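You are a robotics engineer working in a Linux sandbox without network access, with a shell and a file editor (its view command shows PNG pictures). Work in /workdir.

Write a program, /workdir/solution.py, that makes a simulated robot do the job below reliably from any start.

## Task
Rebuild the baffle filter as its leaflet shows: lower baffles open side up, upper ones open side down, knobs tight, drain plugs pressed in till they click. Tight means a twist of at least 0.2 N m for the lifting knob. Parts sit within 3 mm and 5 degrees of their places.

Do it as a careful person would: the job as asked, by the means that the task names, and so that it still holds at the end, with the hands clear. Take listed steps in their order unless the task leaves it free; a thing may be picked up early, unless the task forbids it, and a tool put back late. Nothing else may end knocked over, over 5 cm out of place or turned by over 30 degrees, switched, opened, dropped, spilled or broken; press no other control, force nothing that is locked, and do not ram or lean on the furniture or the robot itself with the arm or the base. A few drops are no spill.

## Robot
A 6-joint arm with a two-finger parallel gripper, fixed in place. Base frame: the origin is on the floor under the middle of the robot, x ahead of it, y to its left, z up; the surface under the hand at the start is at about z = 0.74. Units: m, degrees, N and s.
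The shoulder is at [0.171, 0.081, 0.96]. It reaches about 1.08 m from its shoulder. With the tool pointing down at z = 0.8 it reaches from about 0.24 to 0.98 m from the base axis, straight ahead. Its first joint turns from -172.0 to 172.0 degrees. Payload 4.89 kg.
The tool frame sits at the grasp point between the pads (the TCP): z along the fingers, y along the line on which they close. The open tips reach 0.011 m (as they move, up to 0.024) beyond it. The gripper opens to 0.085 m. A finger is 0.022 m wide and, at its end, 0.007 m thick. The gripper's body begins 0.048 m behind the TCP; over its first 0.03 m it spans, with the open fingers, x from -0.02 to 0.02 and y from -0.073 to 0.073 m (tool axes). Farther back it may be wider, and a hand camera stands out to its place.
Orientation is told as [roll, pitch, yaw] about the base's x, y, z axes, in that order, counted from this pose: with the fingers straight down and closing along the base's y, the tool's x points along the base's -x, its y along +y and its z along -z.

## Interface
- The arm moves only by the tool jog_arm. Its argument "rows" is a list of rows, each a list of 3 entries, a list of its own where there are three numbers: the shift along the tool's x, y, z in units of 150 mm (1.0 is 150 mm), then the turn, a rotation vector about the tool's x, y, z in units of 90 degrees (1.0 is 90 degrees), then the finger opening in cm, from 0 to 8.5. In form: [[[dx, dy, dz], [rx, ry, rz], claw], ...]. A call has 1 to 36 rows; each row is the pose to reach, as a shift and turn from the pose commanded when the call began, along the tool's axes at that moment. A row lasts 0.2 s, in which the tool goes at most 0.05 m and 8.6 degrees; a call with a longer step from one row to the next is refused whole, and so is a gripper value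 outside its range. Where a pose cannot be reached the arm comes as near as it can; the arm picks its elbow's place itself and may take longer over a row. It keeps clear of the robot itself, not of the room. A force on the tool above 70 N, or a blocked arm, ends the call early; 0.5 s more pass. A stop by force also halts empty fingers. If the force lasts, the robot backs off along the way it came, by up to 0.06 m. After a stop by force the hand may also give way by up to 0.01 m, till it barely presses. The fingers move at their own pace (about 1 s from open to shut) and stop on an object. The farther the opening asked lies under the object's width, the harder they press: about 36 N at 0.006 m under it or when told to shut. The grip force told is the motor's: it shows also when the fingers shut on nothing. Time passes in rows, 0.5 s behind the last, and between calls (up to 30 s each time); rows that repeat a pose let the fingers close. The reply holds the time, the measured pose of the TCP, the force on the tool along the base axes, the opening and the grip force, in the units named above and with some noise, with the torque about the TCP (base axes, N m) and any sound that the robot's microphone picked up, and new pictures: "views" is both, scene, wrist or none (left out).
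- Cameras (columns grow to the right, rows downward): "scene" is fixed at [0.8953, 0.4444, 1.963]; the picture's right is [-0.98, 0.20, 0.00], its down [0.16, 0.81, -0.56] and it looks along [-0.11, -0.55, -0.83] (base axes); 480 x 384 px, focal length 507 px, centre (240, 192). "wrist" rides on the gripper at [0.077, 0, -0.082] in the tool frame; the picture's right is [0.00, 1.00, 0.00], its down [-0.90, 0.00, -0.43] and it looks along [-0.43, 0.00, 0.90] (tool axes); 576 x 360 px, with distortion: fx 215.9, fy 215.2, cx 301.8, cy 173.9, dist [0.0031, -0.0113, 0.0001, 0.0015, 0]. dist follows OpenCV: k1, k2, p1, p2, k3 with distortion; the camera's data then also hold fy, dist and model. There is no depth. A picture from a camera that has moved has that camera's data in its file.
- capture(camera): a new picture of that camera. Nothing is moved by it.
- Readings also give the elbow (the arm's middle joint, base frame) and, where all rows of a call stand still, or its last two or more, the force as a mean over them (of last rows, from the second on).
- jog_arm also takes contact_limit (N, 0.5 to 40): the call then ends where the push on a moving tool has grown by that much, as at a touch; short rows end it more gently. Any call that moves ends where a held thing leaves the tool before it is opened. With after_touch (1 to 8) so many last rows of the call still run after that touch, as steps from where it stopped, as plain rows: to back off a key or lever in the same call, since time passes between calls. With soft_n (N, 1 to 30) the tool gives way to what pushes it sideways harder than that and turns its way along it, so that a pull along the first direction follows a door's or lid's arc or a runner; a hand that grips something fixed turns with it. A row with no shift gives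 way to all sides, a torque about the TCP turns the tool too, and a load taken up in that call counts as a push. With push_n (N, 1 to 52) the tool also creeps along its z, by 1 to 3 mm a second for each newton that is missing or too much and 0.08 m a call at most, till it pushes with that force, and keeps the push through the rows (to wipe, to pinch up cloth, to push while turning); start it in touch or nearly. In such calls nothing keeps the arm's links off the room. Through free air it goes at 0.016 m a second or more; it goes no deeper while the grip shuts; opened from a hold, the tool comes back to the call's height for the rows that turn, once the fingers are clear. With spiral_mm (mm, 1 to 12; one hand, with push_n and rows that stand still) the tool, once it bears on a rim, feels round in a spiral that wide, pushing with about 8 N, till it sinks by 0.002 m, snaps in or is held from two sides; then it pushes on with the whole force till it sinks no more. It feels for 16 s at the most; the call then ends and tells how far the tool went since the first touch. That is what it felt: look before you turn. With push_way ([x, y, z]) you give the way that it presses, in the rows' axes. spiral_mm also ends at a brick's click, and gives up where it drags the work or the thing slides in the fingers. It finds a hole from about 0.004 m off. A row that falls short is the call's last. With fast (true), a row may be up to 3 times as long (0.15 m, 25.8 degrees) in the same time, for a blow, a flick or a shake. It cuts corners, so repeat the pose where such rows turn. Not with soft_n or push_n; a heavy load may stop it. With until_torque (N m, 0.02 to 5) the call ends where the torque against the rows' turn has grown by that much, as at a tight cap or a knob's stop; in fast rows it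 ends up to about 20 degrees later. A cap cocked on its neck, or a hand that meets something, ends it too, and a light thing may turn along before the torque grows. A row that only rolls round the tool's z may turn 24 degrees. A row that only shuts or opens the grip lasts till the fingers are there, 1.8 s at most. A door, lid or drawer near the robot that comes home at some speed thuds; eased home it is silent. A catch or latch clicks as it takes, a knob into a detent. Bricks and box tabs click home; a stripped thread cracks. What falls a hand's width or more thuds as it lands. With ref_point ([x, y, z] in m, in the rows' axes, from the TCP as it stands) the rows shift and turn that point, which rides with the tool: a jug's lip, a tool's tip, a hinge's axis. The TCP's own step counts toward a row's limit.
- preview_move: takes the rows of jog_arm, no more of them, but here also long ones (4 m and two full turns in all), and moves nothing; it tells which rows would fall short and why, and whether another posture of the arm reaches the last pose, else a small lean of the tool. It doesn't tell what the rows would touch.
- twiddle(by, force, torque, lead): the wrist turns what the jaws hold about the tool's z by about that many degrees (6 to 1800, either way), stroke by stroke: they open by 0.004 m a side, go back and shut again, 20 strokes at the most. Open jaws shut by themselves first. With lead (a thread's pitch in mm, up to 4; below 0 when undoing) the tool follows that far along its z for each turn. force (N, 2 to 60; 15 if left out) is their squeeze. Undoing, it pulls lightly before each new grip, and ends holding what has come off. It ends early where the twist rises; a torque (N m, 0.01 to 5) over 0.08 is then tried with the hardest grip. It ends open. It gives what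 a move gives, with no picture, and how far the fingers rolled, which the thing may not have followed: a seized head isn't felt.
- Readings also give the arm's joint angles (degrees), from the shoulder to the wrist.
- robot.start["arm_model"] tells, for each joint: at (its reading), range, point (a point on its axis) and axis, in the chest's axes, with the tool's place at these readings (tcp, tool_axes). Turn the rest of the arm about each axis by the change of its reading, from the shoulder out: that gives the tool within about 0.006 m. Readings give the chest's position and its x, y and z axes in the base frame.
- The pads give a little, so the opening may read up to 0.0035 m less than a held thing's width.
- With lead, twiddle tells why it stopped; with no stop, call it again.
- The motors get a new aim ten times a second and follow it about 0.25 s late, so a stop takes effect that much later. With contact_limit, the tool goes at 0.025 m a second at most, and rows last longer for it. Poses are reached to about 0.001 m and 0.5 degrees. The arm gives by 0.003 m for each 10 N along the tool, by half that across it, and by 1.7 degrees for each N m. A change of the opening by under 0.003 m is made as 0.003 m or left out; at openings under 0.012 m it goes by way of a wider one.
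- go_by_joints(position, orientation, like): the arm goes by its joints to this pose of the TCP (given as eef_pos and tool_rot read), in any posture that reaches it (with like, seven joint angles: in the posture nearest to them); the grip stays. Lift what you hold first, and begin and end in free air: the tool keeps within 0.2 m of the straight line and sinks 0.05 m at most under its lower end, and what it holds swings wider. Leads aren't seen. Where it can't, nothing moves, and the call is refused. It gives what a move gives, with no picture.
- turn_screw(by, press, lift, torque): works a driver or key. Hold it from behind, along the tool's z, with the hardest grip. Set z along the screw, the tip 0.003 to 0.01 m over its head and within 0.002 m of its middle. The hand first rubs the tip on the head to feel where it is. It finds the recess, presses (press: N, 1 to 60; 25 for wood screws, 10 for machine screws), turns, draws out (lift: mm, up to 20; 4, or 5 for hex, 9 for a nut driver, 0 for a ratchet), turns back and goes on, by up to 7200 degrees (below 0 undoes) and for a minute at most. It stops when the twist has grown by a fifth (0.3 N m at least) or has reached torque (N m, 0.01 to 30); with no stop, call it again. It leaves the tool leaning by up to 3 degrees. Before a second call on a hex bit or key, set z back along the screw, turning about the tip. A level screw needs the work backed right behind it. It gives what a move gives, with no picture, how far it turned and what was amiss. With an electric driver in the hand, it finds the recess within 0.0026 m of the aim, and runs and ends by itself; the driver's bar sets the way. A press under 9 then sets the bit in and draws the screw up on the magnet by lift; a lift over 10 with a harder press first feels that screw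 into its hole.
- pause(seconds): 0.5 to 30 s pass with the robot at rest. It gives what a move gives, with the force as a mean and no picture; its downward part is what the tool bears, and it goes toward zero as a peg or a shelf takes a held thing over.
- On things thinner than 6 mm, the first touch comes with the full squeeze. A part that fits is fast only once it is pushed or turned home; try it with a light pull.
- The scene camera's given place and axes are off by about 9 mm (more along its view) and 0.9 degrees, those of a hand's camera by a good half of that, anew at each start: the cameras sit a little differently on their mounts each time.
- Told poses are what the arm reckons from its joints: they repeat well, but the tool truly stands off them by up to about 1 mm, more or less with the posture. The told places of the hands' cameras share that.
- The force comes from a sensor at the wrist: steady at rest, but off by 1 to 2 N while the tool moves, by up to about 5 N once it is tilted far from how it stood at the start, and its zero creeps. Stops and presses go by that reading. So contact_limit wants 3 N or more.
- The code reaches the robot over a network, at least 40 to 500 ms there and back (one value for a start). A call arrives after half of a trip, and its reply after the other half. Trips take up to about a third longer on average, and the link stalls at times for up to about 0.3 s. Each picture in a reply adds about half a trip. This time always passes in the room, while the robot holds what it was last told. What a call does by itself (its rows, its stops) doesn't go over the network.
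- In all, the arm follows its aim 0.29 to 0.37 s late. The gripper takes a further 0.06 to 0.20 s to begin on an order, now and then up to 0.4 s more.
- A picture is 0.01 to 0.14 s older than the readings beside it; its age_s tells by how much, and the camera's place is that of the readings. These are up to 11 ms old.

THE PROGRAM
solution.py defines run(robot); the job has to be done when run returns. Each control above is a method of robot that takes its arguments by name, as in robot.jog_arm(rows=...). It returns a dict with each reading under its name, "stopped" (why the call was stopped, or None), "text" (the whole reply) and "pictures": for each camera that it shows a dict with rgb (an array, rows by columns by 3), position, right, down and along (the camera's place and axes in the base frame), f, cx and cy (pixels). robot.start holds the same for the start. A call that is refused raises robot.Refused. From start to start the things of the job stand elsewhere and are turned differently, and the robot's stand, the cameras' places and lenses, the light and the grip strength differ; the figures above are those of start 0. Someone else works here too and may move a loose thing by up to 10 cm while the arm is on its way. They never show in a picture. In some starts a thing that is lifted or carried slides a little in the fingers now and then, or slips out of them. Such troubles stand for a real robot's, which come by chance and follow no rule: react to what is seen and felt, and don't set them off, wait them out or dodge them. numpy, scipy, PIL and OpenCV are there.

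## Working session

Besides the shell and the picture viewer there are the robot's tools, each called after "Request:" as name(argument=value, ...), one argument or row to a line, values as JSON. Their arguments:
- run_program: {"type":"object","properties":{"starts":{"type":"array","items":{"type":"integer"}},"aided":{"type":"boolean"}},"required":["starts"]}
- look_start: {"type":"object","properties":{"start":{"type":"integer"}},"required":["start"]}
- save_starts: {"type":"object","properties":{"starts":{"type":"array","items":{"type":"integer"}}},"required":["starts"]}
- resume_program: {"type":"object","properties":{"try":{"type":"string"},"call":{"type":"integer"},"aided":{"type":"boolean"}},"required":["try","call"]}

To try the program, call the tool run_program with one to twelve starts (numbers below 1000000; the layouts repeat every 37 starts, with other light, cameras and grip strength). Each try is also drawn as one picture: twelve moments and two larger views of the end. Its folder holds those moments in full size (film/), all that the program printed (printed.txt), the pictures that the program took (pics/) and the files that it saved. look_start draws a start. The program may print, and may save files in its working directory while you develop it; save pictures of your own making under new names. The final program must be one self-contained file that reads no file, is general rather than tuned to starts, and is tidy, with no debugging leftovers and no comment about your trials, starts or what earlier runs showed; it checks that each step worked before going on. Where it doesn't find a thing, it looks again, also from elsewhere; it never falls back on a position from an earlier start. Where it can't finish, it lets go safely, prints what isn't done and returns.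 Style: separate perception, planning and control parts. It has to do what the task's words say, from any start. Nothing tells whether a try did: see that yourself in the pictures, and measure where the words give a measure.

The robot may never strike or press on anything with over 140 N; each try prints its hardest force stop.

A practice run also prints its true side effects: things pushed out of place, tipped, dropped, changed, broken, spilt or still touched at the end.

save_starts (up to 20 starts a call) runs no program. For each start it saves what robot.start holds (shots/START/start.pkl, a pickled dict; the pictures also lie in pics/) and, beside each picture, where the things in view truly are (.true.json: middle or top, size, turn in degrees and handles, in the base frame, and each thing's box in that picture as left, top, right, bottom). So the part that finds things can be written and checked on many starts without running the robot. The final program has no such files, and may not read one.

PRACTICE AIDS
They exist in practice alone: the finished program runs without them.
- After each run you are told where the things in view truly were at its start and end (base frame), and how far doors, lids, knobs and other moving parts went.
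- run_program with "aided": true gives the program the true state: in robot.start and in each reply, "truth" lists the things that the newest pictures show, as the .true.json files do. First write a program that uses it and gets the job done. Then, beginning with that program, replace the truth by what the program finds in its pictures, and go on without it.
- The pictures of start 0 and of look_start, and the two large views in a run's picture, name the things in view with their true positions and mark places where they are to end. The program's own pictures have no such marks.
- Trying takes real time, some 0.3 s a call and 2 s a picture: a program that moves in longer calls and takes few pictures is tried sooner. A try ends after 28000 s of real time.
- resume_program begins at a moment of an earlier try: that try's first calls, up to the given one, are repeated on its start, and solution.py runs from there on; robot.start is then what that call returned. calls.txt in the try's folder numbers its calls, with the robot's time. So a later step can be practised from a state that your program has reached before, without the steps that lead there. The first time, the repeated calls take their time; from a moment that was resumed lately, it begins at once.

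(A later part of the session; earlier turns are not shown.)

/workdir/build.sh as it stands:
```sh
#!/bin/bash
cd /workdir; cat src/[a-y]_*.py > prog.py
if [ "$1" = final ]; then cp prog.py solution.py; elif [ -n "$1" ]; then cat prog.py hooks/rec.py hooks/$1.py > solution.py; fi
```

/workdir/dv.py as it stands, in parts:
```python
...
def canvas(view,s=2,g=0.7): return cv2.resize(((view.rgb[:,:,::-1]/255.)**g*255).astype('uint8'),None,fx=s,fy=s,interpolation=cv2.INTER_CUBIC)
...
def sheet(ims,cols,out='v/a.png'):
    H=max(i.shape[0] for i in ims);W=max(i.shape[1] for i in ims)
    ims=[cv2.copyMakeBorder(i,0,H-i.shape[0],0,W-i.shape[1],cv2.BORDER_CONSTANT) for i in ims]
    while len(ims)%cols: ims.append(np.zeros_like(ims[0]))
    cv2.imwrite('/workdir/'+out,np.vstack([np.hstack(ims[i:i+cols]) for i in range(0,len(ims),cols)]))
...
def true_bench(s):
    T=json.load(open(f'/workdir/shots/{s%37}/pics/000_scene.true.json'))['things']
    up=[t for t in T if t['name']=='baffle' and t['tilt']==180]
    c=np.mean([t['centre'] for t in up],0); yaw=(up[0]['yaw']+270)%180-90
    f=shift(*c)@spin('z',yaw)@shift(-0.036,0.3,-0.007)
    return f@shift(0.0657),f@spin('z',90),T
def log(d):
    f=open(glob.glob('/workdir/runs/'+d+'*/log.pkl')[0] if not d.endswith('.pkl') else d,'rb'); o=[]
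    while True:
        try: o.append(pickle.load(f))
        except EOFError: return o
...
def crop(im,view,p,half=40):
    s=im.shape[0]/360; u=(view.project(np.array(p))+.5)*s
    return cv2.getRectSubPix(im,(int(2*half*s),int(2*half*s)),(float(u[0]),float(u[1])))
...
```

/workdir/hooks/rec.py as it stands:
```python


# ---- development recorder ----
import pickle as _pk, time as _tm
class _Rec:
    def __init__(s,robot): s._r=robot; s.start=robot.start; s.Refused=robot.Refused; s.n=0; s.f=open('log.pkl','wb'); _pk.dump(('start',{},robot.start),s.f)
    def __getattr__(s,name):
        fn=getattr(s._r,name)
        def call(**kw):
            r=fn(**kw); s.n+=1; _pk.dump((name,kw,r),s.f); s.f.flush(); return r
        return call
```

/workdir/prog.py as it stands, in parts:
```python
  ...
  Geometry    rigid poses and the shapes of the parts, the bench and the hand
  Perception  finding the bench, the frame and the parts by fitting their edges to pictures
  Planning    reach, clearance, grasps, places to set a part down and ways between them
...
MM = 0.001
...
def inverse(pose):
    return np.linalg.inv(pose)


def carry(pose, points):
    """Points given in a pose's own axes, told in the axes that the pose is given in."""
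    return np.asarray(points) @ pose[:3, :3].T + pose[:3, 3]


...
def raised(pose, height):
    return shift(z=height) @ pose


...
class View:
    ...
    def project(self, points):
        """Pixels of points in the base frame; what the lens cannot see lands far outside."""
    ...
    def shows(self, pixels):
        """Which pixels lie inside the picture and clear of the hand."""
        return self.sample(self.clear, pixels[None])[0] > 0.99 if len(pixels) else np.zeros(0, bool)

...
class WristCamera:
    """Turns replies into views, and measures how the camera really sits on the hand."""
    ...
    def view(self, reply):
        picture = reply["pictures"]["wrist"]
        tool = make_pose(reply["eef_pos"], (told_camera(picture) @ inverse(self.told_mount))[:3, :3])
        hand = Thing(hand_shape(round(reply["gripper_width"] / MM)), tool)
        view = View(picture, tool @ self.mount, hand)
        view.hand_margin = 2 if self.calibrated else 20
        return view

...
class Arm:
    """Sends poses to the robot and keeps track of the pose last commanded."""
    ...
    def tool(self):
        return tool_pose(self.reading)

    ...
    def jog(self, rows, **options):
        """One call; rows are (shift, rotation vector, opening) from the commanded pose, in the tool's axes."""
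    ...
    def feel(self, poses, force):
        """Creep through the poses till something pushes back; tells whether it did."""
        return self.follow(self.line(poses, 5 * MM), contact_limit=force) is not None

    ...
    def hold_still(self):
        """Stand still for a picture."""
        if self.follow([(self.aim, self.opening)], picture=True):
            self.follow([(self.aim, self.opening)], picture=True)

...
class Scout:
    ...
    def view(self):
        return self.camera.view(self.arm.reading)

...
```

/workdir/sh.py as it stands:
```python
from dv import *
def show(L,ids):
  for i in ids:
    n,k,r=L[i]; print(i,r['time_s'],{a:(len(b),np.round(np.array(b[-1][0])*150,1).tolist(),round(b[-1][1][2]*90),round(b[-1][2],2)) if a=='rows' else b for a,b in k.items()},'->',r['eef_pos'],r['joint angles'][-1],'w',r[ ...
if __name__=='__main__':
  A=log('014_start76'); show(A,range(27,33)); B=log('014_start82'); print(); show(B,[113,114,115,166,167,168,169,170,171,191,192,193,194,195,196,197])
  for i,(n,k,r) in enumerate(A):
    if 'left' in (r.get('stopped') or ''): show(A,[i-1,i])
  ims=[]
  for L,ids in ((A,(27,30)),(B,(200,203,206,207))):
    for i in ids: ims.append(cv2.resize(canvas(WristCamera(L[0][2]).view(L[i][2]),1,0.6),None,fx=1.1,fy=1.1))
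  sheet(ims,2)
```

Request:
run_program(
  starts=[148,150,152,165,167,169,180,161,175,173],
)

```text
start 148: the program ran to its end; ended at 731 s after 242 calls; force stops 0; side effects: none; picture: runs/022_start148/film.png
truly, at the start (base frame, m): baffle middle [0.875, -0.009, 0.757], turned 143.0 degrees; baffle middle [0.851, -0.121, 0.757], turned 130.0 degrees; baffle middle [0.923, -0.139, 0.757], turned 128.0 degrees; baffle middle [0.962, -0.191, 0.757], turned -45.0 degrees; baffle middle [1.004, -0.234, 0.757], turned -45.0 degrees; baffle middle [1.095, -0.265, 0.757], turned -24.0 degrees; baffle middle [0.41, -0.488, 0.757], turned 135.0 degrees; baffle middle [0.452, -0.53, 0.757], turned 135.0 degrees; baffle middle [0.495, -0.573, 0.757], turned 135.0 degrees; baffle middle [0.537, -0.615, 0.757], turned 135.0 degrees; baffle middle [0.58, -0.658, 0.757], turned 135.0 degrees; keeper bar middle [0.787, -0.441, 0.755], turned -135.0 degrees; keeper bar middle [0.832, -0.485, 0.755], turned 45.0 degrees; lifting knob middle [0.674, -0.646, 0.763], turned -135.0 degrees; lifting knob middle [0.637, -0.682, 0.763], turned -135.0 degrees; drain plug middle [0.434, -0.713, 0.758], turned 143.0 degrees
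truly, at the end (base frame, m): baffle middle [0.633, -0.385, 0.763], turned 45.0 degrees; baffle middle [0.601, -0.417, 0.763], turned -135.0 degrees; baffle middle [0.666, -0.352, 0.763], turned 45.0 degrees; baffle middle [0.697, -0.319, 0.763], turned -135.0 degrees; baffle middle [0.73, -0.286, 0.763], turned -135.0 degrees; baffle middle [0.763, -0.255, 0.763], turned 45.0 degrees; baffle middle [0.616, -0.401, 0.771], turned -135.0 degrees; baffle middle [0.649, -0.368, 0.771], turned -135.0 degrees; baffle middle [0.682, -0.336, 0.771], turned -135.0 degrees; baffle middle [0.714, -0.303, 0.771], turned -135.0 degrees; baffle middle [0.746, -0.27, 0.771], turned -135.0 degrees; keeper bar middle [0.621, -0.275, 0.783], turned -135.0 degrees; keeper bar middle [0.742, -0.397, 0.783], turned 45.0 degrees; lifting knob middle [0.615, -0.269, 0.802], turned -153.0 degrees; lifting knob middle [0.748, -0.402, 0.802], turned -149.0 degrees; drain plug middle [0.786, -0.231, 0.774], turned 176.0 degrees
lower baffle 1: the fingers met something beside the baffle
keeper bar 1: stopped in row 4: the held thing left the tool; the commanded pose is now the measured one
The filter is rebuilt.

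start 150: the program ran to its end; ended at 837 s after 260 calls; force stops 0; side effects: none; picture: runs/022_start150/film.png
truly, at the start (base frame, m): baffle middle [0.764, -0.134, 0.757], turned -45.0 degrees; baffle middle [0.806, -0.177, 0.757], turned -45.0 degrees; baffle middle [0.849, -0.219, 0.757], turned -45.0 degrees; baffle middle [0.891, -0.262, 0.757], turned -45.0 degrees; baffle middle [0.933, -0.304, 0.757], turned -45.0 degrees; baffle middle [1.048, -0.339, 0.754], turned 124.0 degrees; baffle middle [0.339, -0.559, 0.757], turned 135.0 degrees; baffle middle [0.382, -0.601, 0.757], turned 135.0 degrees; baffle middle [0.424, -0.643, 0.757], turned 135.0 degrees; baffle middle [0.467, -0.686, 0.757], turned 135.0 degrees; baffle middle [0.509, -0.728, 0.757], turned 135.0 degrees; keeper bar middle [0.717, -0.512, 0.755], turned -135.0 degrees; keeper bar middle [0.761, -0.556, 0.755], turned 45.0 degrees; lifting knob middle [0.629, -0.694, 0.763], turned -23.0 degrees; lifting knob middle [0.501, -0.799, 0.763], turned -11.0 degrees; drain plug middle [0.321, -0.693, 0.758], turned 132.0 degrees
truly, at the end (base frame, m): baffle middle [0.53, -0.488, 0.763], turned -135.0 degrees; baffle middle [0.563, -0.455, 0.763], turned 45.0 degrees; baffle middle [0.596, -0.422, 0.763], turned -135.0 degrees; baffle middle [0.628, -0.39, 0.763], turned -135.0 degrees; baffle middle [0.66, -0.356, 0.763], turned -135.0 degrees; baffle middle [0.693, -0.324, 0.763], turned -135.0 degrees; baffle middle [0.547, -0.471, 0.771], turned -135.0 degrees; baffle middle [0.579, -0.439, 0.771], turned -135.0 degrees; baffle middle [0.611, -0.406, 0.771], turned -135.0 degrees; baffle middle [0.644, -0.374, 0.771], turned -135.0 degrees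; baffle middle [0.677, -0.341, 0.771], turned -135.0 degrees; keeper bar middle [0.55, -0.345, 0.783], turned -135.0 degrees; keeper bar middle [0.673, -0.467, 0.783], turned 45.0 degrees; lifting knob middle [0.545, -0.34, 0.802], turned -38.0 degrees; lifting knob middle [0.678, -0.473, 0.802], turned -7.0 degrees; drain plug middle [0.715, -0.302, 0.774], turned 91.0 degrees
lower baffle 6: stopped in row 8: the held thing left the tool; the commanded pose is now the measured one
upper baffle 4: stopped in row 5: the held thing left the tool; the commanded pose is now the measured one
The filter is rebuilt.

start 152: the program ran to its end; ended at 1154 s after 341 calls; force stops 0; side effects: none; picture: runs/022_start152/film.png
truly, at the start (base frame, m): baffle middle [0.764, -0.064, 0.757], turned -45.0 degrees; baffle middle [0.806, -0.106, 0.757], turned -45.0 degrees; baffle middle [0.911, -0.093, 0.757], turned 137.0 degrees; baffle middle [0.904, -0.18, 0.757], turned -48.0 degrees; baffle middle [0.933, -0.233, 0.757], turned -45.0 degrees; baffle middle [1.091, -0.193, 0.757], turned -19.0 degrees; baffle middle [0.339, -0.488, 0.757], turned 135.0 degrees; baffle middle [0.382, -0.53, 0.757], turned 135.0 degrees; baffle middle [0.424, -0.573, 0.757], turned 135.0 degrees; baffle middle [0.467, -0.615, 0.757], turned 135.0 degrees; baffle middle [0.509, -0.658, 0.757], turned 135.0 degrees; keeper bar middle [0.717, -0.441, 0.755], turned -135.0 degrees; keeper bar middle [0.761, -0.485, 0.755], turned 45.0 degrees; lifting knob middle [0.603, -0.646, 0.763], turned -135.0 degrees; lifting knob middle [0.349, -0.674, 0.763], turned -171.0 degrees; drain plug middle [0.465, -0.811, 0.758], turned 110.0 degrees
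truly, at the end (base frame, m): baffle middle [0.53, -0.416, 0.763], turned 45.0 degrees; baffle middle [0.563, -0.384, 0.763], turned -135.0 degrees; baffle middle [0.595, -0.351, 0.763], turned 45.0 degrees; baffle middle [0.628, -0.319, 0.763], turned -135.0 degrees; baffle middle [0.66, -0.287, 0.763], turned -135.0 degrees; baffle middle [0.692, -0.253, 0.763], turned 45.0 degrees; baffle middle [0.547, -0.401, 0.771], turned -135.0 degrees; baffle middle [0.579, -0.368, 0.771], turned -135.0 degrees; baffle middle [0.611, -0.336, 0.771], turned -135.0 degrees; baffle middle [0.644, -0.302, 0.771], turned -135.0 degrees; baffle middle [0.676, -0.27, 0.771], turned -135.0 degrees; keeper bar middle [0.55, -0.274, 0.783], turned -135.0 degrees; keeper bar middle [0.673, -0.396, 0.783], turned 45.0 degrees; lifting knob middle [0.677, -0.401, 0.802], turned -144.0 degrees; lifting knob middle [0.545, -0.268, 0.802], turned -163.0 degrees; drain plug middle [0.507, -0.439, 0.774], turned -166.0 degrees
lower baffle 6: no baffle is found that the hand can take
lower baffle 6: no baffle is found that the hand can take
lower baffle 6: no baffle is found that the hand can take
lower baffle 6: no baffle is found that the hand can take
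lower baffle 6: no baffle is found that the hand can take
drain plug 2: the drain plug cannot be seated as it is held
drain plug 2: the drain plug is not as it was seen
The filter is rebuilt.

start 165: the program ran to its end; ended at 688 s after 251 calls; force stops 0; side effects: none; picture: runs/022_start165/film.png
truly, at the start (base frame, m): baffle middle [0.678, -0.108, 0.757], turned -54.0 degrees; baffle middle [0.718, -0.186, 0.757], turned 120.0 degrees; baffle middle [0.778, -0.219, 0.757], turned -45.0 degrees; baffle middle [0.82, -0.262, 0.757], turned -45.0 degrees; baffle middle [0.863, -0.304, 0.757], turned -45.0 degrees; baffle middle [0.905, -0.346, 0.757], turned -45.0 degrees; baffle middle [0.269, -0.559, 0.757], turned 135.0 degrees; baffle middle [0.311, -0.601, 0.757], turned 135.0 degrees; baffle middle [0.354, -0.643, 0.757], turned 135.0 degrees; baffle middle [0.396, -0.686, 0.757], turned 135.0 degrees; baffle middle [0.438, -0.728, 0.757], turned 135.0 degrees; keeper bar middle [0.646, -0.512, 0.755], turned -135.0 degrees; keeper bar middle [0.69, -0.556, 0.755], turned 45.0 degrees; lifting knob middle [0.532, -0.716, 0.763], turned -135.0 degrees; lifting knob middle [0.465, -0.892, 0.753], turned 74.0 degrees; drain plug middle [0.365, -0.495, 0.758], turned 111.0 degrees
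truly, at the end (base frame, m): baffle middle [0.459, -0.487, 0.763], turned -135.0 degrees; baffle middle [0.491, -0.455, 0.763], turned 45.0 degrees; baffle middle [0.525, -0.423, 0.763], turned 45.0 degrees; baffle middle [0.557, -0.39, 0.763], turned -135.0 degrees; baffle middle [0.589, -0.358, 0.763], turned -135.0 degrees; baffle middle [0.621, -0.324, 0.763], turned -135.0 degrees; baffle middle [0.476, -0.471, 0.771], turned -135.0 degrees; baffle middle [0.508, -0.439, 0.771], turned -135.0 degrees; baffle middle [0.541, -0.406, 0.771], turned -135.0 degrees; baffle middle [0.573, -0.373, 0.771], turned -135.0 degrees; baffle middle [0.605, -0.341, 0.771], turned -135.0 degrees; keeper bar middle [0.479, -0.345, 0.783], turned -135.0 degrees; keeper bar middle [0.601, -0.467, 0.783], turned 45.0 degrees; lifting knob middle [0.474, -0.339, 0.802], turned -145.0 degrees; lifting knob middle [0.607, -0.472, 0.802], turned 39.0 degrees; drain plug middle [0.644, -0.302, 0.774], turned 144.0 degrees
The filter is rebuilt.

start 167: the program ran to its end; ended at 736 s after 261 calls; force stops 0; side effects: none; picture: runs/022_start167/film.png
truly, at the start (base frame, m): baffle middle [0.764, -0.134, 0.757], turned -45.0 degrees; baffle middle [0.806, -0.177, 0.757], turned -45.0 degrees; baffle middle [0.849, -0.219, 0.757], turned -45.0 degrees; baffle middle [0.891, -0.262, 0.757], turned -45.0 degrees; baffle middle [0.933, -0.304, 0.757], turned -45.0 degrees; baffle middle [0.976, -0.346, 0.757], turned -45.0 degrees; baffle middle [0.339, -0.559, 0.757], turned 135.0 degrees; baffle middle [0.382, -0.601, 0.757], turned 135.0 degrees; baffle middle [0.424, -0.643, 0.757], turned 135.0 degrees; baffle middle [0.467, -0.686, 0.757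], turned 135.0 degrees; baffle middle [0.509, -0.728, 0.757], turned 135.0 degrees; keeper bar middle [0.717, -0.512, 0.755], turned -135.0 degrees; keeper bar middle [0.761, -0.556, 0.755], turned 45.0 degrees; lifting knob middle [0.621, -0.668, 0.763], turned -66.0 degrees; lifting knob middle [0.358, -0.752, 0.763], turned -93.0 degrees; drain plug middle [0.465, -0.835, 0.758], turned -72.0 degrees
truly, at the end (base frame, m): baffle middle [0.53, -0.487, 0.763], turned -135.0 degrees; baffle middle [0.562, -0.455, 0.763], turned 45.0 degrees; baffle middle [0.595, -0.423, 0.763], turned -135.0 degrees; baffle middle [0.627, -0.391, 0.763], turned -135.0 degrees; baffle middle [0.66, -0.357, 0.763], turned -135.0 degrees; baffle middle [0.691, -0.325, 0.763], turned -135.0 degrees; baffle middle [0.546, -0.472, 0.771], turned -135.0 degrees; baffle middle [0.578, -0.439, 0.771], turned -135.0 degrees; baffle middle [0.611, -0.406, 0.771], turned -135.0 degrees; baffle middle [0.643, -0.374, 0.771], turned -135.0 degrees; baffle middle [0.676, -0.342, 0.771], turned -135.0 degrees; keeper bar middle [0.55, -0.345, 0.783], turned -135.0 degrees; keeper bar middle [0.672, -0.467, 0.783], turned 45.0 degrees; lifting knob middle [0.677, -0.472, 0.802], turned -80.0 degrees; lifting knob middle [0.544, -0.34, 0.802], turned -93.0 degrees; drain plug middle [0.715, -0.302, 0.774], turned 14.0 degrees
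lower baffle 2: the jaws missed the baffle
lower baffle 2: the baffle is not as it was seen
lower baffle 3: stopped in row 6: the held thing left the tool; the commanded pose is now the measured one
upper baffle 4: stopped in row 5: the held thing left the tool; the commanded pose is now the measured one
The filter is rebuilt.

start 169: the program ran to its end; ended at 785 s after 255 calls; force stops 0; side effects: none; picture: runs/022_start169/film.png
truly, at the start (base frame, m): baffle middle [0.799, -0.028, 0.757], turned -45.0 degrees; baffle middle [0.841, -0.071, 0.757], turned -45.0 degrees; baffle middle [0.884, -0.113, 0.757], turned -45.0 degrees; baffle middle [0.926, -0.156, 0.757], turned -45.0 degrees; baffle middle [0.969, -0.198, 0.757], turned -45.0 degrees; baffle middle [1.066, -0.226, 0.757], turned 138.0 degrees; baffle middle [0.375, -0.453, 0.757], turned 135.0 degrees; baffle middle [0.417, -0.495, 0.757], turned 135.0 degrees; baffle middle [0.46, -0.537, 0.757], turned 135.0 degrees; baffle middle [0.502, -0.58, 0.757], turned 135.0 degrees; baffle middle [0.544, -0.622, 0.757], turned 135.0 degrees; keeper bar middle [0.752, -0.406, 0.755], turned -135.0 degrees; keeper bar middle [0.796, -0.45, 0.755], turned 45.0 degrees; lifting knob middle [0.634, -0.518, 0.763], turned -81.0 degrees; lifting knob middle [0.413, -0.703, 0.753], turned 34.0 degrees; drain plug middle [0.499, -0.746, 0.758], turned 158.0 degrees
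truly, at the end (base frame, m): baffle middle [0.565, -0.381, 0.763], turned 45.0 degrees; baffle middle [0.598, -0.349, 0.763], turned -135.0 degrees; baffle middle [0.631, -0.316, 0.763], turned -135.0 degrees; baffle middle [0.663, -0.284, 0.763], turned -135.0 degrees; baffle middle [0.695, -0.252, 0.763], turned -135.0 degrees; baffle middle [0.728, -0.219, 0.763], turned -135.0 degrees; baffle middle [0.581, -0.365, 0.771], turned 45.0 degrees; baffle middle [0.613, -0.332, 0.771], turned -135.0 degrees; baffle middle [0.646, -0.301, 0.771], turned -135.0 degrees; baffle middle [0.679, -0.268, 0.771], turned -135.0 degrees; baffle middle [0.712, -0.235, 0.771], turned -135.0 degrees; keeper bar middle [0.586, -0.239, 0.783], turned -135.0 degrees; keeper bar middle [0.708, -0.361, 0.783], turned 45.0 degrees; lifting knob middle [0.58, -0.234, 0.802], turned -92.0 degrees; lifting knob middle [0.713, -0.367, 0.802], turned 40.0 degrees; drain plug middle [0.751, -0.196, 0.774], turned -178.0 degrees
lower baffle 3: the jaws missed the baffle
lower baffle 3: the baffle is not as it was seen
The filter is rebuilt.

start 180: the program ran to its end; ended at 797 s after 246 calls; force stops 1, the hardest at 70 N; side effects: none; picture: runs/022_start180/film.png
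truly, at the start (base frame, m): baffle middle [0.677, -0.136, 0.757], turned -63.0 degrees; baffle middle [0.7, -0.212, 0.757], turned -45.0 degrees; baffle middle [0.742, -0.255, 0.757], turned -45.0 degrees; baffle middle [0.785, -0.297, 0.757], turned -45.0 degrees; baffle middle [0.827, -0.339, 0.757], turned -45.0 degrees; baffle middle [0.907, -0.359, 0.757], turned -29.0 degrees; baffle middle [0.233, -0.594, 0.757], turned 135.0 degrees; baffle middle [0.276, -0.636, 0.757], turned 135.0 degrees; baffle middle [0.318, -0.679, 0.757], turned 135.0 degrees; baffle middle [0.361, -0.721, 0.757], turned 135.0 degrees; baffle middle [0.403, -0.764, 0.757], turned 135.0 degrees; keeper bar middle [0.638, -0.527, 0.755], turned -134.0 degrees; keeper bar middle [0.655, -0.591, 0.755], turned 45.0 degrees; lifting knob middle [0.525, -0.714, 0.763], turned -115.0 degrees; lifting knob middle [0.523, -0.876, 0.753], turned 150.0 degrees; drain plug middle [0.175, -0.719, 0.758], turned 89.0 degrees
truly, at the end (base frame, m): baffle middle [0.424, -0.522, 0.763], turned -135.0 degrees; baffle middle [0.457, -0.49, 0.763], turned -135.0 degrees; baffle middle [0.489, -0.457, 0.763], turned -135.0 degrees; baffle middle [0.522, -0.425, 0.763], turned -135.0 degrees; baffle middle [0.554, -0.392, 0.763], turned -135.0 degrees; baffle middle [0.587, -0.36, 0.763], turned -135.0 degrees; baffle middle [0.441, -0.506, 0.771], turned -135.0 degrees; baffle middle [0.473, -0.473, 0.771], turned -135.0 degrees; baffle middle [0.505, -0.441, 0.771], turned -135.0 degrees; baffle middle [0.538, -0.409, 0.771], turned -135.0 degrees; baffle middle [0.571, -0.376, 0.771], turned -135.0 degrees; keeper bar middle [0.445, -0.38, 0.783], turned -135.0 degrees; keeper bar middle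 [0.567, -0.502, 0.783], turned 45.0 degrees; lifting knob middle [0.439, -0.375, 0.802], turned -136.0 degrees; lifting knob middle [0.572, -0.508, 0.802], turned 174.0 degrees; drain plug middle [0.609, -0.337, 0.774], turned 162.0 degrees
The filter is rebuilt.

start 161: the program ran to its end; ended at 638 s after 239 calls; force stops 0; side effects: none; picture: runs/022_start161/film.png
truly, at the start (base frame, m): baffle middle [0.764, -0.135, 0.757], turned -45.0 degrees; baffle middle [0.806, -0.177, 0.757], turned -45.0 degrees; baffle middle [0.848, -0.219, 0.757], turned -45.0 degrees; baffle middle [0.891, -0.262, 0.757], turned -45.0 degrees; baffle middle [0.933, -0.304, 0.757], turned -45.0 degrees; baffle middle [0.976, -0.347, 0.757], turned -45.0 degrees; baffle middle [0.339, -0.559, 0.757], turned 135.0 degrees; baffle middle [0.382, -0.601, 0.757], turned 135.0 degrees; baffle middle [0.424, -0.644, 0.757], turned 135.0 degrees; baffle middle [0.467, -0.686, 0.757], turned 135.0 degrees; baffle middle [0.509, -0.728, 0.757], turned 135.0 degrees; keeper bar middle [0.717, -0.512, 0.755], turned -135.0 degrees; keeper bar middle [0.761, -0.556, 0.755], turned 45.0 degrees; lifting knob middle [0.608, -0.644, 0.763], turned -125.0 degrees; lifting knob middle [0.437, -0.829, 0.763], turned -162.0 degrees; drain plug middle [0.502, -0.565, 0.758], turned 43.0 degrees
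truly, at the end (base frame, m): baffle middle [0.53, -0.488, 0.763], turned -135.0 degrees; baffle middle [0.563, -0.455, 0.763], turned 45.0 degrees; baffle middle [0.596, -0.423, 0.763], turned -135.0 degrees; baffle middle [0.627, -0.391, 0.763], turned -135.0 degrees; baffle middle [0.66, -0.357, 0.763], turned -135.0 degrees; baffle middle [0.692, -0.324, 0.763], turned -135.0 degrees; baffle middle [0.547, -0.471, 0.771], turned -135.0 degrees; baffle middle [0.579, -0.438, 0.771], turned -135.0 degrees; baffle middle [0.612, -0.407, 0.771], turned -135.0 degrees; baffle middle [0.645, -0.374, 0.771], turned -135.0 degrees; baffle middle [0.677, -0.341, 0.771], turned -135.0 degrees; keeper bar middle [0.55, -0.345, 0.783], turned -135.0 degrees; keeper bar middle [0.673, -0.467, 0.783], turned 45.0 degrees; lifting knob middle [0.545, -0.34, 0.802], turned -145.0 degrees; lifting knob middle [0.678, -0.473, 0.802], turned -166.0 degrees; drain plug middle [0.715, -0.302, 0.774], turned 113.0 degrees
lower baffle 1: the fingers met something beside the baffle
lower baffle 4: the baffle has left the jaws
The filter is rebuilt.

start 175: the program ran to its end; ended at 708 s after 232 calls; force stops 0; side effects: none; picture: runs/022_start175/film.png
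truly, at the start (base frame, m): baffle middle [0.714, -0.146, 0.757], turned -36.0 degrees; baffle middle [0.786, -0.194, 0.757], turned -52.0 degrees; baffle middle [0.813, -0.255, 0.757], turned -45.0 degrees; baffle middle [0.856, -0.297, 0.757], turned -45.0 degrees; baffle middle [0.898, -0.339, 0.757], turned -45.0 degrees; baffle middle [1.001, -0.361, 0.757], turned 104.0 degrees; baffle middle [0.304, -0.594, 0.757], turned 135.0 degrees; baffle middle [0.346, -0.636, 0.757], turned 135.0 degrees; baffle middle [0.389, -0.679, 0.757], turned 135.0 degrees; baffle middle [0.431, -0.721, 0.757], turned 135.0 degrees; baffle middle [0.474, -0.764, 0.757], turned 135.0 degrees; keeper bar middle [0.681, -0.547, 0.755], turned -135.0 degrees; keeper bar middle [0.726, -0.591, 0.755], turned 45.0 degrees; lifting knob middle [0.568, -0.752, 0.763], turned -135.0 degrees; lifting knob middle [0.342, -0.839, 0.753], turned -172.0 degrees; drain plug middle [0.551, -0.834, 0.748], turned -60.0 degrees
truly, at the end (base frame, m): baffle middle [0.495, -0.523, 0.763], turned -135.0 degrees; baffle middle [0.527, -0.491, 0.763], turned -135.0 degrees; baffle middle [0.559, -0.458, 0.763], turned 45.0 degrees; baffle middle [0.592, -0.425, 0.763], turned -135.0 degrees; baffle middle [0.624, -0.394, 0.763], turned -135.0 degrees; baffle middle [0.657, -0.361, 0.763], turned -135.0 degrees; baffle middle [0.511, -0.506, 0.771], turned -135.0 degrees; baffle middle [0.543, -0.475, 0.771], turned -135.0 degrees; baffle middle [0.575, -0.441, 0.771], turned -135.0 degrees; baffle middle [0.608, -0.41, 0.771], turned -135.0 degrees; baffle middle [0.641, -0.377, 0.771], turned -135.0 degrees; keeper bar middle [0.515, -0.381, 0.783], turned -135.0 degrees; keeper bar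 middle [0.637, -0.503, 0.783], turned 45.0 degrees; lifting knob middle [0.642, -0.508, 0.802], turned -154.0 degrees; lifting knob middle [0.509, -0.375, 0.802], turned -172.0 degrees; drain plug middle [0.471, -0.546, 0.774], turned 42.0 degrees
The filter is rebuilt.

start 173: the program ran to its end; ended at 682 s after 230 calls; force stops 0; side effects: towel holder was pushed out of place; picture: runs/022_start173/film.png
truly, at the start (base frame, m): baffle middle [0.491, 0.519, 0.755], turned 134.0 degrees; baffle middle [0.595, 0.395, 0.757], turned 0.0 degrees; baffle middle [0.655, 0.395, 0.757], turned 0.0 degrees; baffle middle [0.715, 0.395, 0.757], turned 0.0 degrees; baffle middle [0.788, 0.448, 0.757], turned -2.0 degrees; baffle middle [0.835, 0.395, 0.757], turned 0.0 degrees; baffle middle [0.535, -0.205, 0.757], turned 180.0 degrees; baffle middle [0.595, -0.205, 0.757], turned 180.0 degrees; baffle middle [0.655, -0.205, 0.757], turned 180.0 degrees; baffle middle [0.715, -0.205, 0.757], turned 180.0 degrees; baffle middle [0.775, -0.205, 0.757], turned 180.0 degrees; keeper bar middle [0.769, 0.095, 0.755], turned -90.0 degrees; keeper bar middle [0.834, 0.155, 0.755], turned -90.0 degrees; lifting knob middle [0.781, -0.08, 0.763], turned -89.0 degrees; lifting knob middle [0.831, -0.248, 0.764], turned -154.0 degrees; drain plug middle [0.842, -0.366, 0.748], turned -80.0 degrees
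truly, at the end (base frame, m): baffle middle [0.475, 0.345, 0.776], turned 97.0 degrees; baffle middle [0.481, 0.3, 0.776], turned -83.0 degrees; baffle middle [0.47, 0.39, 0.777], turned -83.0 degrees; baffle middle [0.464, 0.436, 0.777], turned -83.0 degrees; baffle middle [0.459, 0.481, 0.778], turned -83.0 degrees; baffle middle [0.453, 0.527, 0.779], turned -83.0 degrees; baffle middle [0.479, 0.322, 0.784], turned -83.0 degrees; baffle middle [0.474, 0.368, 0.785], turned -83.0 degrees; baffle middle [0.467, 0.413, 0.785], turned -83.0 degrees; baffle middle [0.461, 0.459, 0.786], turned -83.0 degrees; baffle middle [0.456, 0.504, 0.786], turned -83.0 degrees; keeper bar middle [0.381, 0.402, 0.791], turned -83.0 degrees; keeper bar middle [0.551, 0.423, 0.805], turned 97.0 degrees; lifting knob middle [0.372, 0.401, 0.809], turned -94.0 degrees; lifting knob middle [0.725, 0.101, 0.792], turned -147.0 degrees; drain plug middle [0.842, -0.366, 0.748], turned -80.0 degrees
upper baffle 1: the fingers met something beside the baffle
knob 2: stopped in row 5: the held thing left the tool; the commanded pose is now the measured one
knob 2: the knob is not in the jaws as it was
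knob 2: the knob is not as it was seen
knob 2: the knob is not as it was seen
knob 2: the knob is not as it was seen
knob 2: the knob is not as it was seen
knob 2: the knob is not as it was seen
knob 2: the knob is not as it was seen
knob 2: the knob is not as it was seen
Stopped: dev limit.
Not done: knob 2, drain plug 1, drain plug 2.
```

```bash
cd /workdir; awk '/approach knob 1/{f=1} f' runs/022_start173/trace.txt | cut -c1-170 | head -70
```

```text
118/348 approach knob 1 knob[781, -80, 768]/0 lean 0>0 w27+16 cost 0.1
119/354 feel False left 0.7,-0.4,-0.7 F 0.4,-0.3,-0.2
120/355 pick w 28.1 d 0.2,0,0.7 r 0,0,0
121/358 measure_held d -0.2,0,-0.2 r 0,-0.8,0 s0.62
121/358 frame True d -0.3,0.2,0 r 0,0,0.1 [0.68 0.68]
122/360 feel True left 0.2,-0.1,-3.1 F 0.1,0.1,0.6
124/366 press (9,) {} False  z 832.1
124/366 lower True -0.1,0.1,0.6
126/370 frame True d -0.4,0,0 r 0,0,0 [0.75 0.75]
126/370 shows_seated True d 0.2,-0.5,1.0 r -0.2,-1.6,-0.1 e0.79 c0.98
128/374 feel False left 0.5,-0.2,-0.4 F 0.4,0.2,-0.3
141/432 wind 29/165 stopped in row 12: the torque grew by th
157/449 tighten True 0.03* 0.02* 0.10 0.11 0.16 0.20 0.20 0.21 0.20 0.13 0.21 0.29 0.31 0.35
159/452 frame True d 0.2,0.2,0 r 0,0,-0.1 [0.77 0.77]
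159/452 shows_seated True d 0.1,-0.1,0 r -0.1,-0.3,0 e0.72 c0.94
160/456 approach knob 2 knob[832, -248, 769]/0 lean 0>0 w27+16 cost 0.1
161/462 feel False left -0.6,-0.6,-0.4 F 0.1,-0.3,-0.3
162/464 pick w 27.8 d -0.6,0,0.4 r 0,0,0
163/466 jog stopped in row 5: the held thing left the tool; the commanded pose is now the measured one
163/466 insert RAISED Interrupted stopped in row 5: the held thing left the tool; the commanded pose is now the measured one
163/466 place RAISED Interrupted stopped in row 5: the held thing left the tool; the commanded pose is now the measured one
164/467 feel False left -0.2,0.2,0.3 F 0.3,-0.1,-0.7
167/472 frame True d -5.3,5.3,0 r 0,0,-0.2 [0.38 0.75]
167/472 frame True d 0,0.1,0 r 0,0,0 [0.76 0.76]
167/472 shows_seated False d 0.2,-0.5,0.8 r 0.2,0.2,-0.1 e0.22 c0.00
167/472 shows_seated False d 0,-0.3,-1.4 r -0.4,-0.2,0 e0.23 c0.03
167/472 inspect knob[825, -243, 768]/0
168/477 approach knob 2 knob[825, -242, 769]/1 lean 0>0 w27+16 cost 0.2
169/482 feel False left -0.3,0.2,0.7 F 0.3,-0.5,-0.3
170/484 pick w 27.4 d -0.1,0,-0.7 r 0,0,0
171/487 measure_held d 4.1,0,3.4 r 0,6.4,0 s0.49
171/487 frame False d 0,0,0 r 0,0,0 [0.15 0.18]
172/489 jog heard thud
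174/495 measure_held d -7.8,0,-6.0 r 0,10.1,0 s0.50
174/495 insert RAISED Setback the knob is not in the jaws as it was
174/495 place RAISED Setback the knob is not in the jaws as it was
175/497 feel False left -0.2,0.1,0.1 F 0.5,-0.3,-1.0
178/501 frame False d 0,0,0 r 0,0,0 [0.36 0.39]
182/509 frame True d 1.0,-0.2,0 r 0,0,-0.1 [0.41 0.41]
182/509 shows_seated False d 0.3,0.8,1.2 r -0.1,-0.1,0 e0.23 c0.89
182/509 shows_seated False d 0.3,0.7,0.8 r -0.2,0.4,0 e0.23 c0.90
182/509 find_stray near [583.2, 357.6, 854.5] knob[397, 395, 824]/121
182/509 inspect knob[397, 395, 824]/121
183/526 approach RAISED Setback the knob is not as it was seen
185/536 approach RAISED Setback the knob is not as it was seen
187/543 frame False d 0,0,0 r 0,0,0 [0.38 0.38]
193/555 frame True d 5.5,0.3,0 r 0,0,0.7 [0.35 0.45]
193/555 shows_seated False d -0.5,0.7,0 r -0.3,-0.3,0 e0.21 c0.12
193/555 shows_seated False d -0.5,-0.2,-0.6 r -0.2,0.1,0 e0.25 c0.15
193/555 inspect knob[547, 257, 763]/95
194/562 approach RAISED Setback the knob is not as it was seen
196/573 approach RAISED Setback the knob is not as it was seen
198/580 frame False d 0,0,0 r 0,0,0 [0.31 0.39]
206/597 frame False d 0,0,0 r 0,0,0 [0.31 0.39]
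206/597 find_stray near [342.8, 310.1, 758.0] knob[495, 266, 785]/98
206/597 inspect knob[495, 266, 785]/98
207/610 approach RAISED Setback the knob is not as it was seen
209/619 frame False d 0,0,0 r 0,0,0 [0.32 0.38]
217/635 frame False d 0,0,0 r 0,0,0 [0.32 0.38]
217/635 find_stray near [495.4, 265.6, 785.0] knob[567, 268, 774]/122
217/635 inspect knob[567, 268, 774]/122
218/648 approach RAISED Setback the knob is not as it was seen
220/655 frame False d 0,0,0 r 0,0,0 [0.31 0.39]
228/672 frame False d 0,0,0 r 0,0,0 [0.31 0.39]
228/672 inspect knob[744, 77, 768]/0
229/677 approach RAISED Setback the knob is not as it was seen
230/682 end
```

View /workdir/runs/022_start173/film.png

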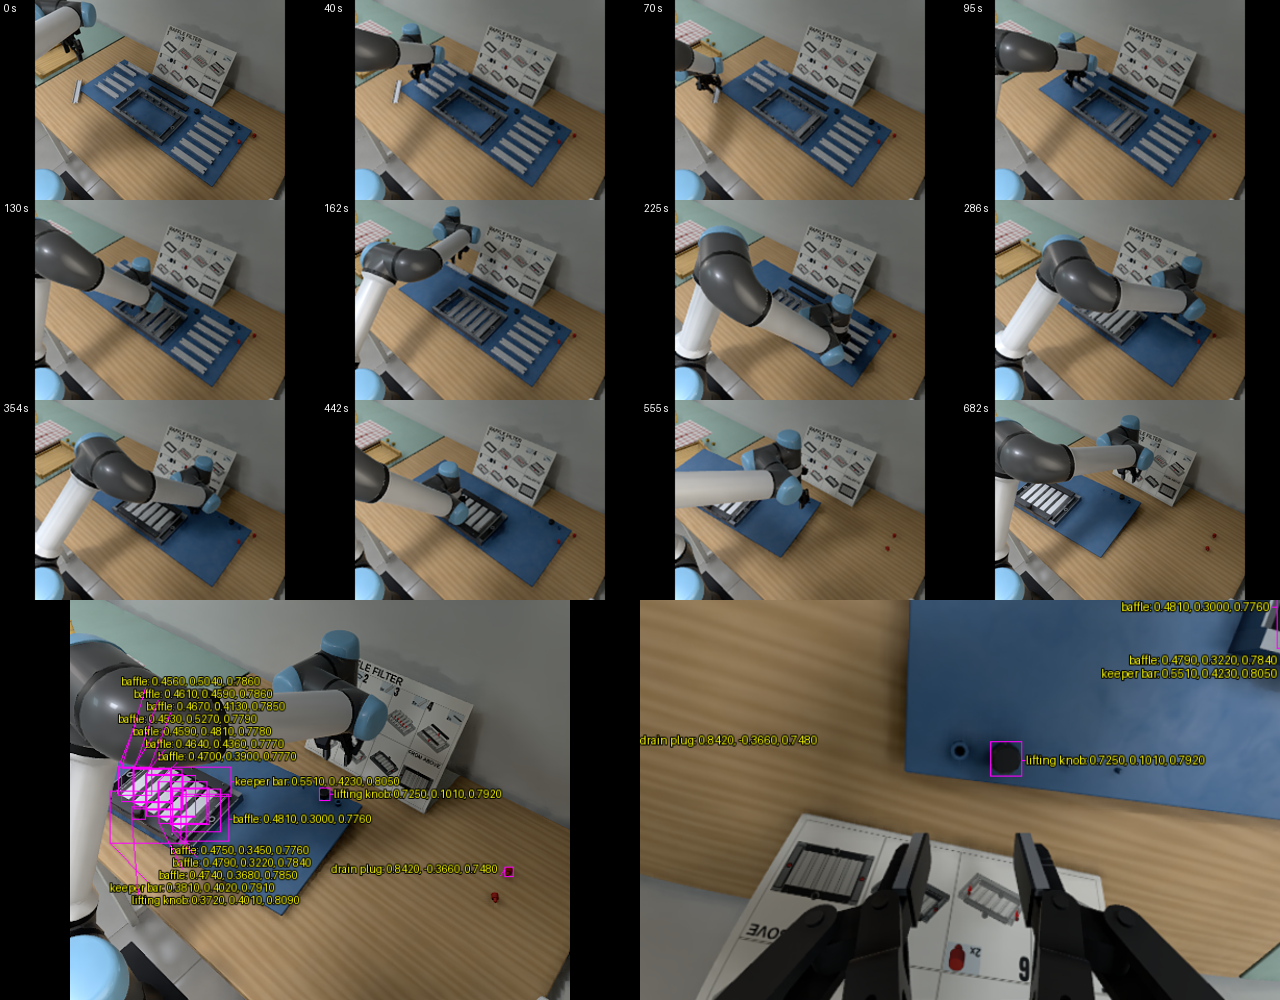

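```bash
cd /workdir && export OMP_NUM_THREADS=1 OPENBLAS_NUM_THREADS=1 && python3 - <<'E'
from sh import *
L=log('022_start173'); show(L,range(160,175))
for i in (163,171): print(L[i][2]['text'][-420:]); print(np.round([r[0] for r in L[i][1]['rows']],2)*150)
cam=WristCamera(L[0][2]); ims=[]
for i,(n,k,r) in enumerate(L):
    if r.get('pictures',{}).get('wrist') and i<176:
        v=cam.view(r); p=np.array((0.831,-0.248,0.764)); u=v.project(p)
        if v.shows(u[None])[0] and np.linalg.norm(v.eye-p)<0.3:
            im=crop(canvas(v,4,0.5),v,p,40); cv2.putText(im,str(i),(5,20),0,0.7,(255,255,255),2); ims.append(im)
for i in (171,174): ims.append(cv2.resize(canvas(cam.view(L[i][2]),1,0.6)[40:,128:448],(320,320)))
sheet(ims[-12:],4)
import json
for s in range(37):
    b,f,T=true_bench(s)
    for t in T:
        if t['name'] in('lifting knob','drain plug'):
            q=carry(inverse(b),t['centre'])*1000
            d=[np.hypot(q[0]-148.5,q[1]-y) for y in (-226,-276,-336,-386)]
            if min(d)<24: print(s,t['name'],np.round(q,1),t['tilt'],'holder',int(np.argmin(d)),round(min(d),1))
E
```

```text
160 456.0 {'rows': (12, [-439.0, 140.3, 38.9], 24, 4.34), 'fast': True, 'views': 'wrist'} -> [0.8328, -0.248, 0.8534] 62.7 w 0.0437 0.0 F [0.3, -0.2, 0.0] T [0.04, 0.03, 0.02] None 
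161 462.1 {'rows': (14, [-0.0, -0.6, 65.6], 0, 4.34), 'contact_limit': 5} -> [0.8326, -0.2475, 0.788] 62.7 w 0.0437 0.0 F [0.1, -0.3, -0.3] T [0.05, 0.01, 0.03] None 
162 463.7 {'rows': (1, [0.0, 0.0, 0.0], 0, 0.0)} -> [0.8322, -0.2477, 0.7881] 62.7 w 0.0278 33.0 F [-2.5, 0.2, -0.1] T [0.02, 0.07, 0.05] None 
163 465.5 {'rows': (12, [343.3, -119.3, -61.2], -21, 0.0), 'fast': True, 'views': 'wrist'} -> [0.7873, -0.1177, 0.8336] 63.6 w 0.0 27.0 F [0.0, -0.1, -0.7] T [0.02, -0.02, 0.02] None stopped in row 5: the held thing left the tool; the commanded pose is now the measured one
164 467.2 {'rows': (4, [-0.1, 0.0, -15.0], 0, 0.0), 'contact_limit': 8} -> [0.7875, -0.1179, 0.8483] 63.6 w 0.0 26.4 F [0.3, -0.1, -0.7] T [0.02, 0.02, 0.01] None 
165 468.4 {'rows': (2, [-0.1, 0.0, -20.0], 0, 0.0)} -> [0.7875, -0.1182, 0.8688] 63.6 w 0.0 26.6 F [0.5, -0.2, -0.7] T [0.02, 0.05, 0.01] None 
166 469.4 {'rows': (1, [0.0, 0.0, 0.0], 0, 0.0)} -> [0.7875, -0.1182, 0.8688] 63.6 w 0.0 26.7 F [0.5, -0.3, -0.9] T [0.03, 0.05, 0.01] None 
167 471.7 {'rows': (7, [-102.4, -29.6, -23.8], 51, 8.5), 'fast': True, 'views': 'wrist'} -> [0.7697, -0.2231, 0.8926] 100.2 w 0.0851 0.0 F [0.5, 0.6, 0.6] T [-0.09, 0.1, 0.0] None 
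168 476.7 {'rows': (5, [6.3, 53.1, 48.0], 15, 4.34), 'fast': True, 'views': 'wrist'} -> [0.8251, -0.2424, 0.8516] 122.9 w 0.0437 0.0 F [0.2, -0.3, -0.2] T [0.03, 0.02, 0.02] None 
169 482.3 {'rows': (14, [-0.0, -0.3, 64.1], 0, 4.34), 'contact_limit': 5} -> [0.8253, -0.2425, 0.7868] 122.9 w 0.0437 0.0 F [0.3, -0.5, -0.3] T [0.06, 0.04, 0.03] None 
170 483.8 {'rows': (1, [-0.0, 0.0, 0.0], 0, 0.0)} -> [0.8251, -0.2421, 0.787] 122.8 w 0.0274 33.1 F [-1.2, 0.9, 0.2] T [0.14, 0.01, 0.08] None 
171 487.1 {'rows': (12, [69.3, -355.0, -62.3], -30, 0.0), 'fast': True, 'views': 'wrist'} -> [0.7099, 0.0917, 0.8413] 117.1 w 0.0281 32.6 F [10.1, -22.0, -17.5] T [-0.5, -0.31, -0.01] None 
172 489.2 {'rows': (8, [-2.1, 2.8, -147.1], 0, 0.0)} -> [0.708, 0.0967, 0.9489] 116.4 w 0.0 26.2 F [0.4, 0.0, -1.0] T [0.02, 0.04, 0.01] thud stopped in row 6: the held thing left the tool; the commanded pose is now the measured one
173 491.2 {'rows': (6, [-88.0, -149.3, -41.7], 2, 0.0), 'fast': True, 'views': 'wrist'} -> [0.5344, 0.0942, 0.99] 117.0 w 0.0 26.4 F [0.5, -0.2, -0.7] T [0.05, 0.05, 0.03] None 
174 495.3 {'rows': (11, [293.4, -162.6, 138.4], -2, 0.0), 'fast': True, 'views': 'wrist'} -> [0.5526, 0.43, 0.8521] 150.3 w 0.0 26.4 F [0.1, -1.0, -1.0] T [0.13, 0.0, 0.02] None 
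-0.7]
torque: [0.02, -0.02, 0.02]
gripper_width: 0.0
grip_force: 27.0
joint angles: [-19.7, 42.3, 0.0, 78.2, 120.8, 90.1, 63.6]
elbow: [0.3319, -0.0901, 1.2739]
joints allow a turn about the tool's z of: [110.0, -230.0]
chest position: [0.0, -0.0002, 0.9601]
chest axes: [[1.0, 0.0001, 0.0], [-0.0001, 1.0, 0.0], [0.0, 0.0, 1.0]]
stopped in row 5: the held thing left the tool; the commanded pose is now the measured one
[[   0.    -0.   -33. ]
 [  15.    -4.5  -34.5]
 [  54.   -18.   -37.5]
 [ 108.   -37.5  -43.5]
 [ 171.   -60.   -49.5]
 [ 234.   -81.   -54. ]
 [ 289.5 -100.5  -60. ]
 [ 328.5 -114.   -63. ]
 [ 343.5 -120.   -63. ]
 [ 343.5 -120.   -61.5]
 [ 343.5 -120.   -61.5]
 [ 343.5 -120.   -61.5]]
 [1.1, -0.8, -120.4]
force: [10.1, -22.0, -17.5]
mean force: [9.62, -21.13, -17.96]
torque: [-0.5, -0.31, -0.01]
gripper_width: 0.0281
grip_force: 32.6
joint angles: [-3.3, 32.4, 0.0, 94.7, 127.8, 91.2, 117.1]
elbow: [0.2879, -0.0058, 1.3192]
joints allow a turn about the tool's z of: [50.0, -290.0]
chest position: [0.0005, -0.0006, 0.9601]
chest axes: [[1.0, 0.0, -0.0006], [0.0, 1.0, 0.0005], [0.0006, -0.0005, 1.0]]
[[  -0.     0.   -31.5]
 [   3.   -15.   -33. ]
 [  10.5  -55.5  -37.5]
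 [  22.5 -112.5  -42. ]
 [  34.5 -177.   -48. ]
 [  48.  -243.   -54. ]
 [  58.5 -300.   -60. ]
 [  66.  -339.   -63. ]
 [  69.  -355.5  -63. ]
 [  69.  -355.5  -63. ]
 [  69.  -355.5  -63. ]
 [  69.  -355.5  -63. ]]
0 lifting knob [ 148.6 -225.2   13. ] 0 holder 0 0.8
0 lifting knob [ 147.9 -276.8   13. ] 0 holder 1 1.0
4 lifting knob [ 148.5 -225.3   13. ] 0 holder 0 0.7
6 lifting knob [ 148.5 -224.8   13. ] 0 holder 0 1.2
7 lifting knob [ 165.3 -290.    13. ] 0 holder 1 21.9
12 lifting knob [ 148.8 -225.    13. ] 0 holder 0 1.0
12 drain plug [ 169.3 -391.2    8. ] 90 holder 3 21.4
14 lifting knob [ 148.3 -225.    13. ] 0 holder 0 1.0
17 lifting knob [ 147.8 -225.2   13. ] 0 holder 0 1.1
18 lifting knob [ 148.3 -225.    13. ] 0 holder 0 1.0
18 lifting knob [ 140.3 -369.    14. ] 2 holder 3 18.9
25 lifting knob [ 146.3 -343.    14. ] 0 holder 2 7.3
26 lifting knob [ 148.3 -225.    13. ] 0 holder 0 1.0
27 lifting knob [ 148.8 -225.    13. ] 0 holder 0 1.0
29 lifting knob [ 148.5 -225.3   13. ] 0 holder 0 0.7
29 lifting knob [ 169.  -332.1   14. ] 2 holder 2 20.9
31 lifting knob [ 151.3 -256.    13. ] 0 holder 1 20.2
```

View /workdir/v/a.png

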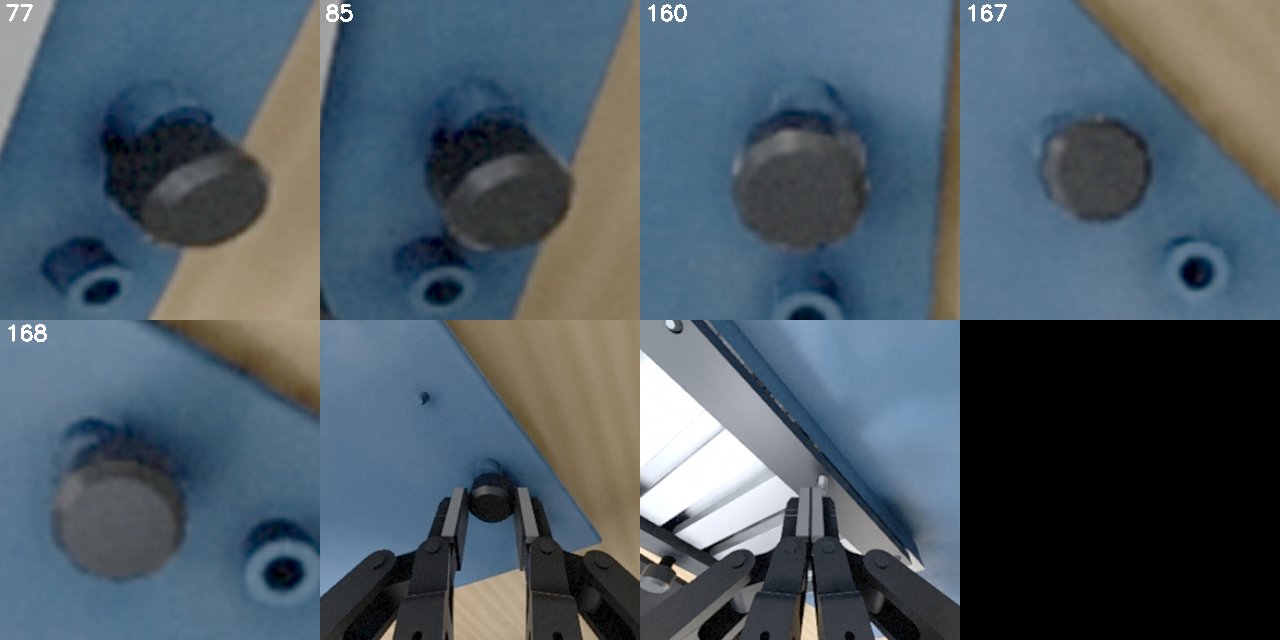

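```bash
cd /workdir && cat > hooks/x1.py <<'E'

def run(robot):
    robot=_Rec(robot); arm=Arm(robot); arm.opening=0
    def say(t): r=arm.reading; print(t,r['time_s'],r['eef_pos'],r['gripper_width'],r['force'],r['torque'],(r['stopped'] or '')[:70])
    say('start'); start=arm.aim
    fast=arm.feel([raised(start,15*MM)],8); say('pull')
    arm.feel([start],12); say('back')
    for k in range(3):
        up=[float(x) for x in arm.tool[2,:3]]
        rows=[((0,0,0),np.array(up)*a,0) for a in (8,16,24,16,8,0,-8,-16,-24,-16,-8,0)*2]
        arm.jog(rows,push_n=6,push_way=up,views='wrist'); arm.aim=arm.tool; say('twist')
        if arm.tool[2,3]-start[2,3]>0.02: break
    print(arm.feel([raised(arm.aim,15*MM)],8)); say('pull'); arm.hold_still()
E
./build.sh x1
```

```text
(no output)
```

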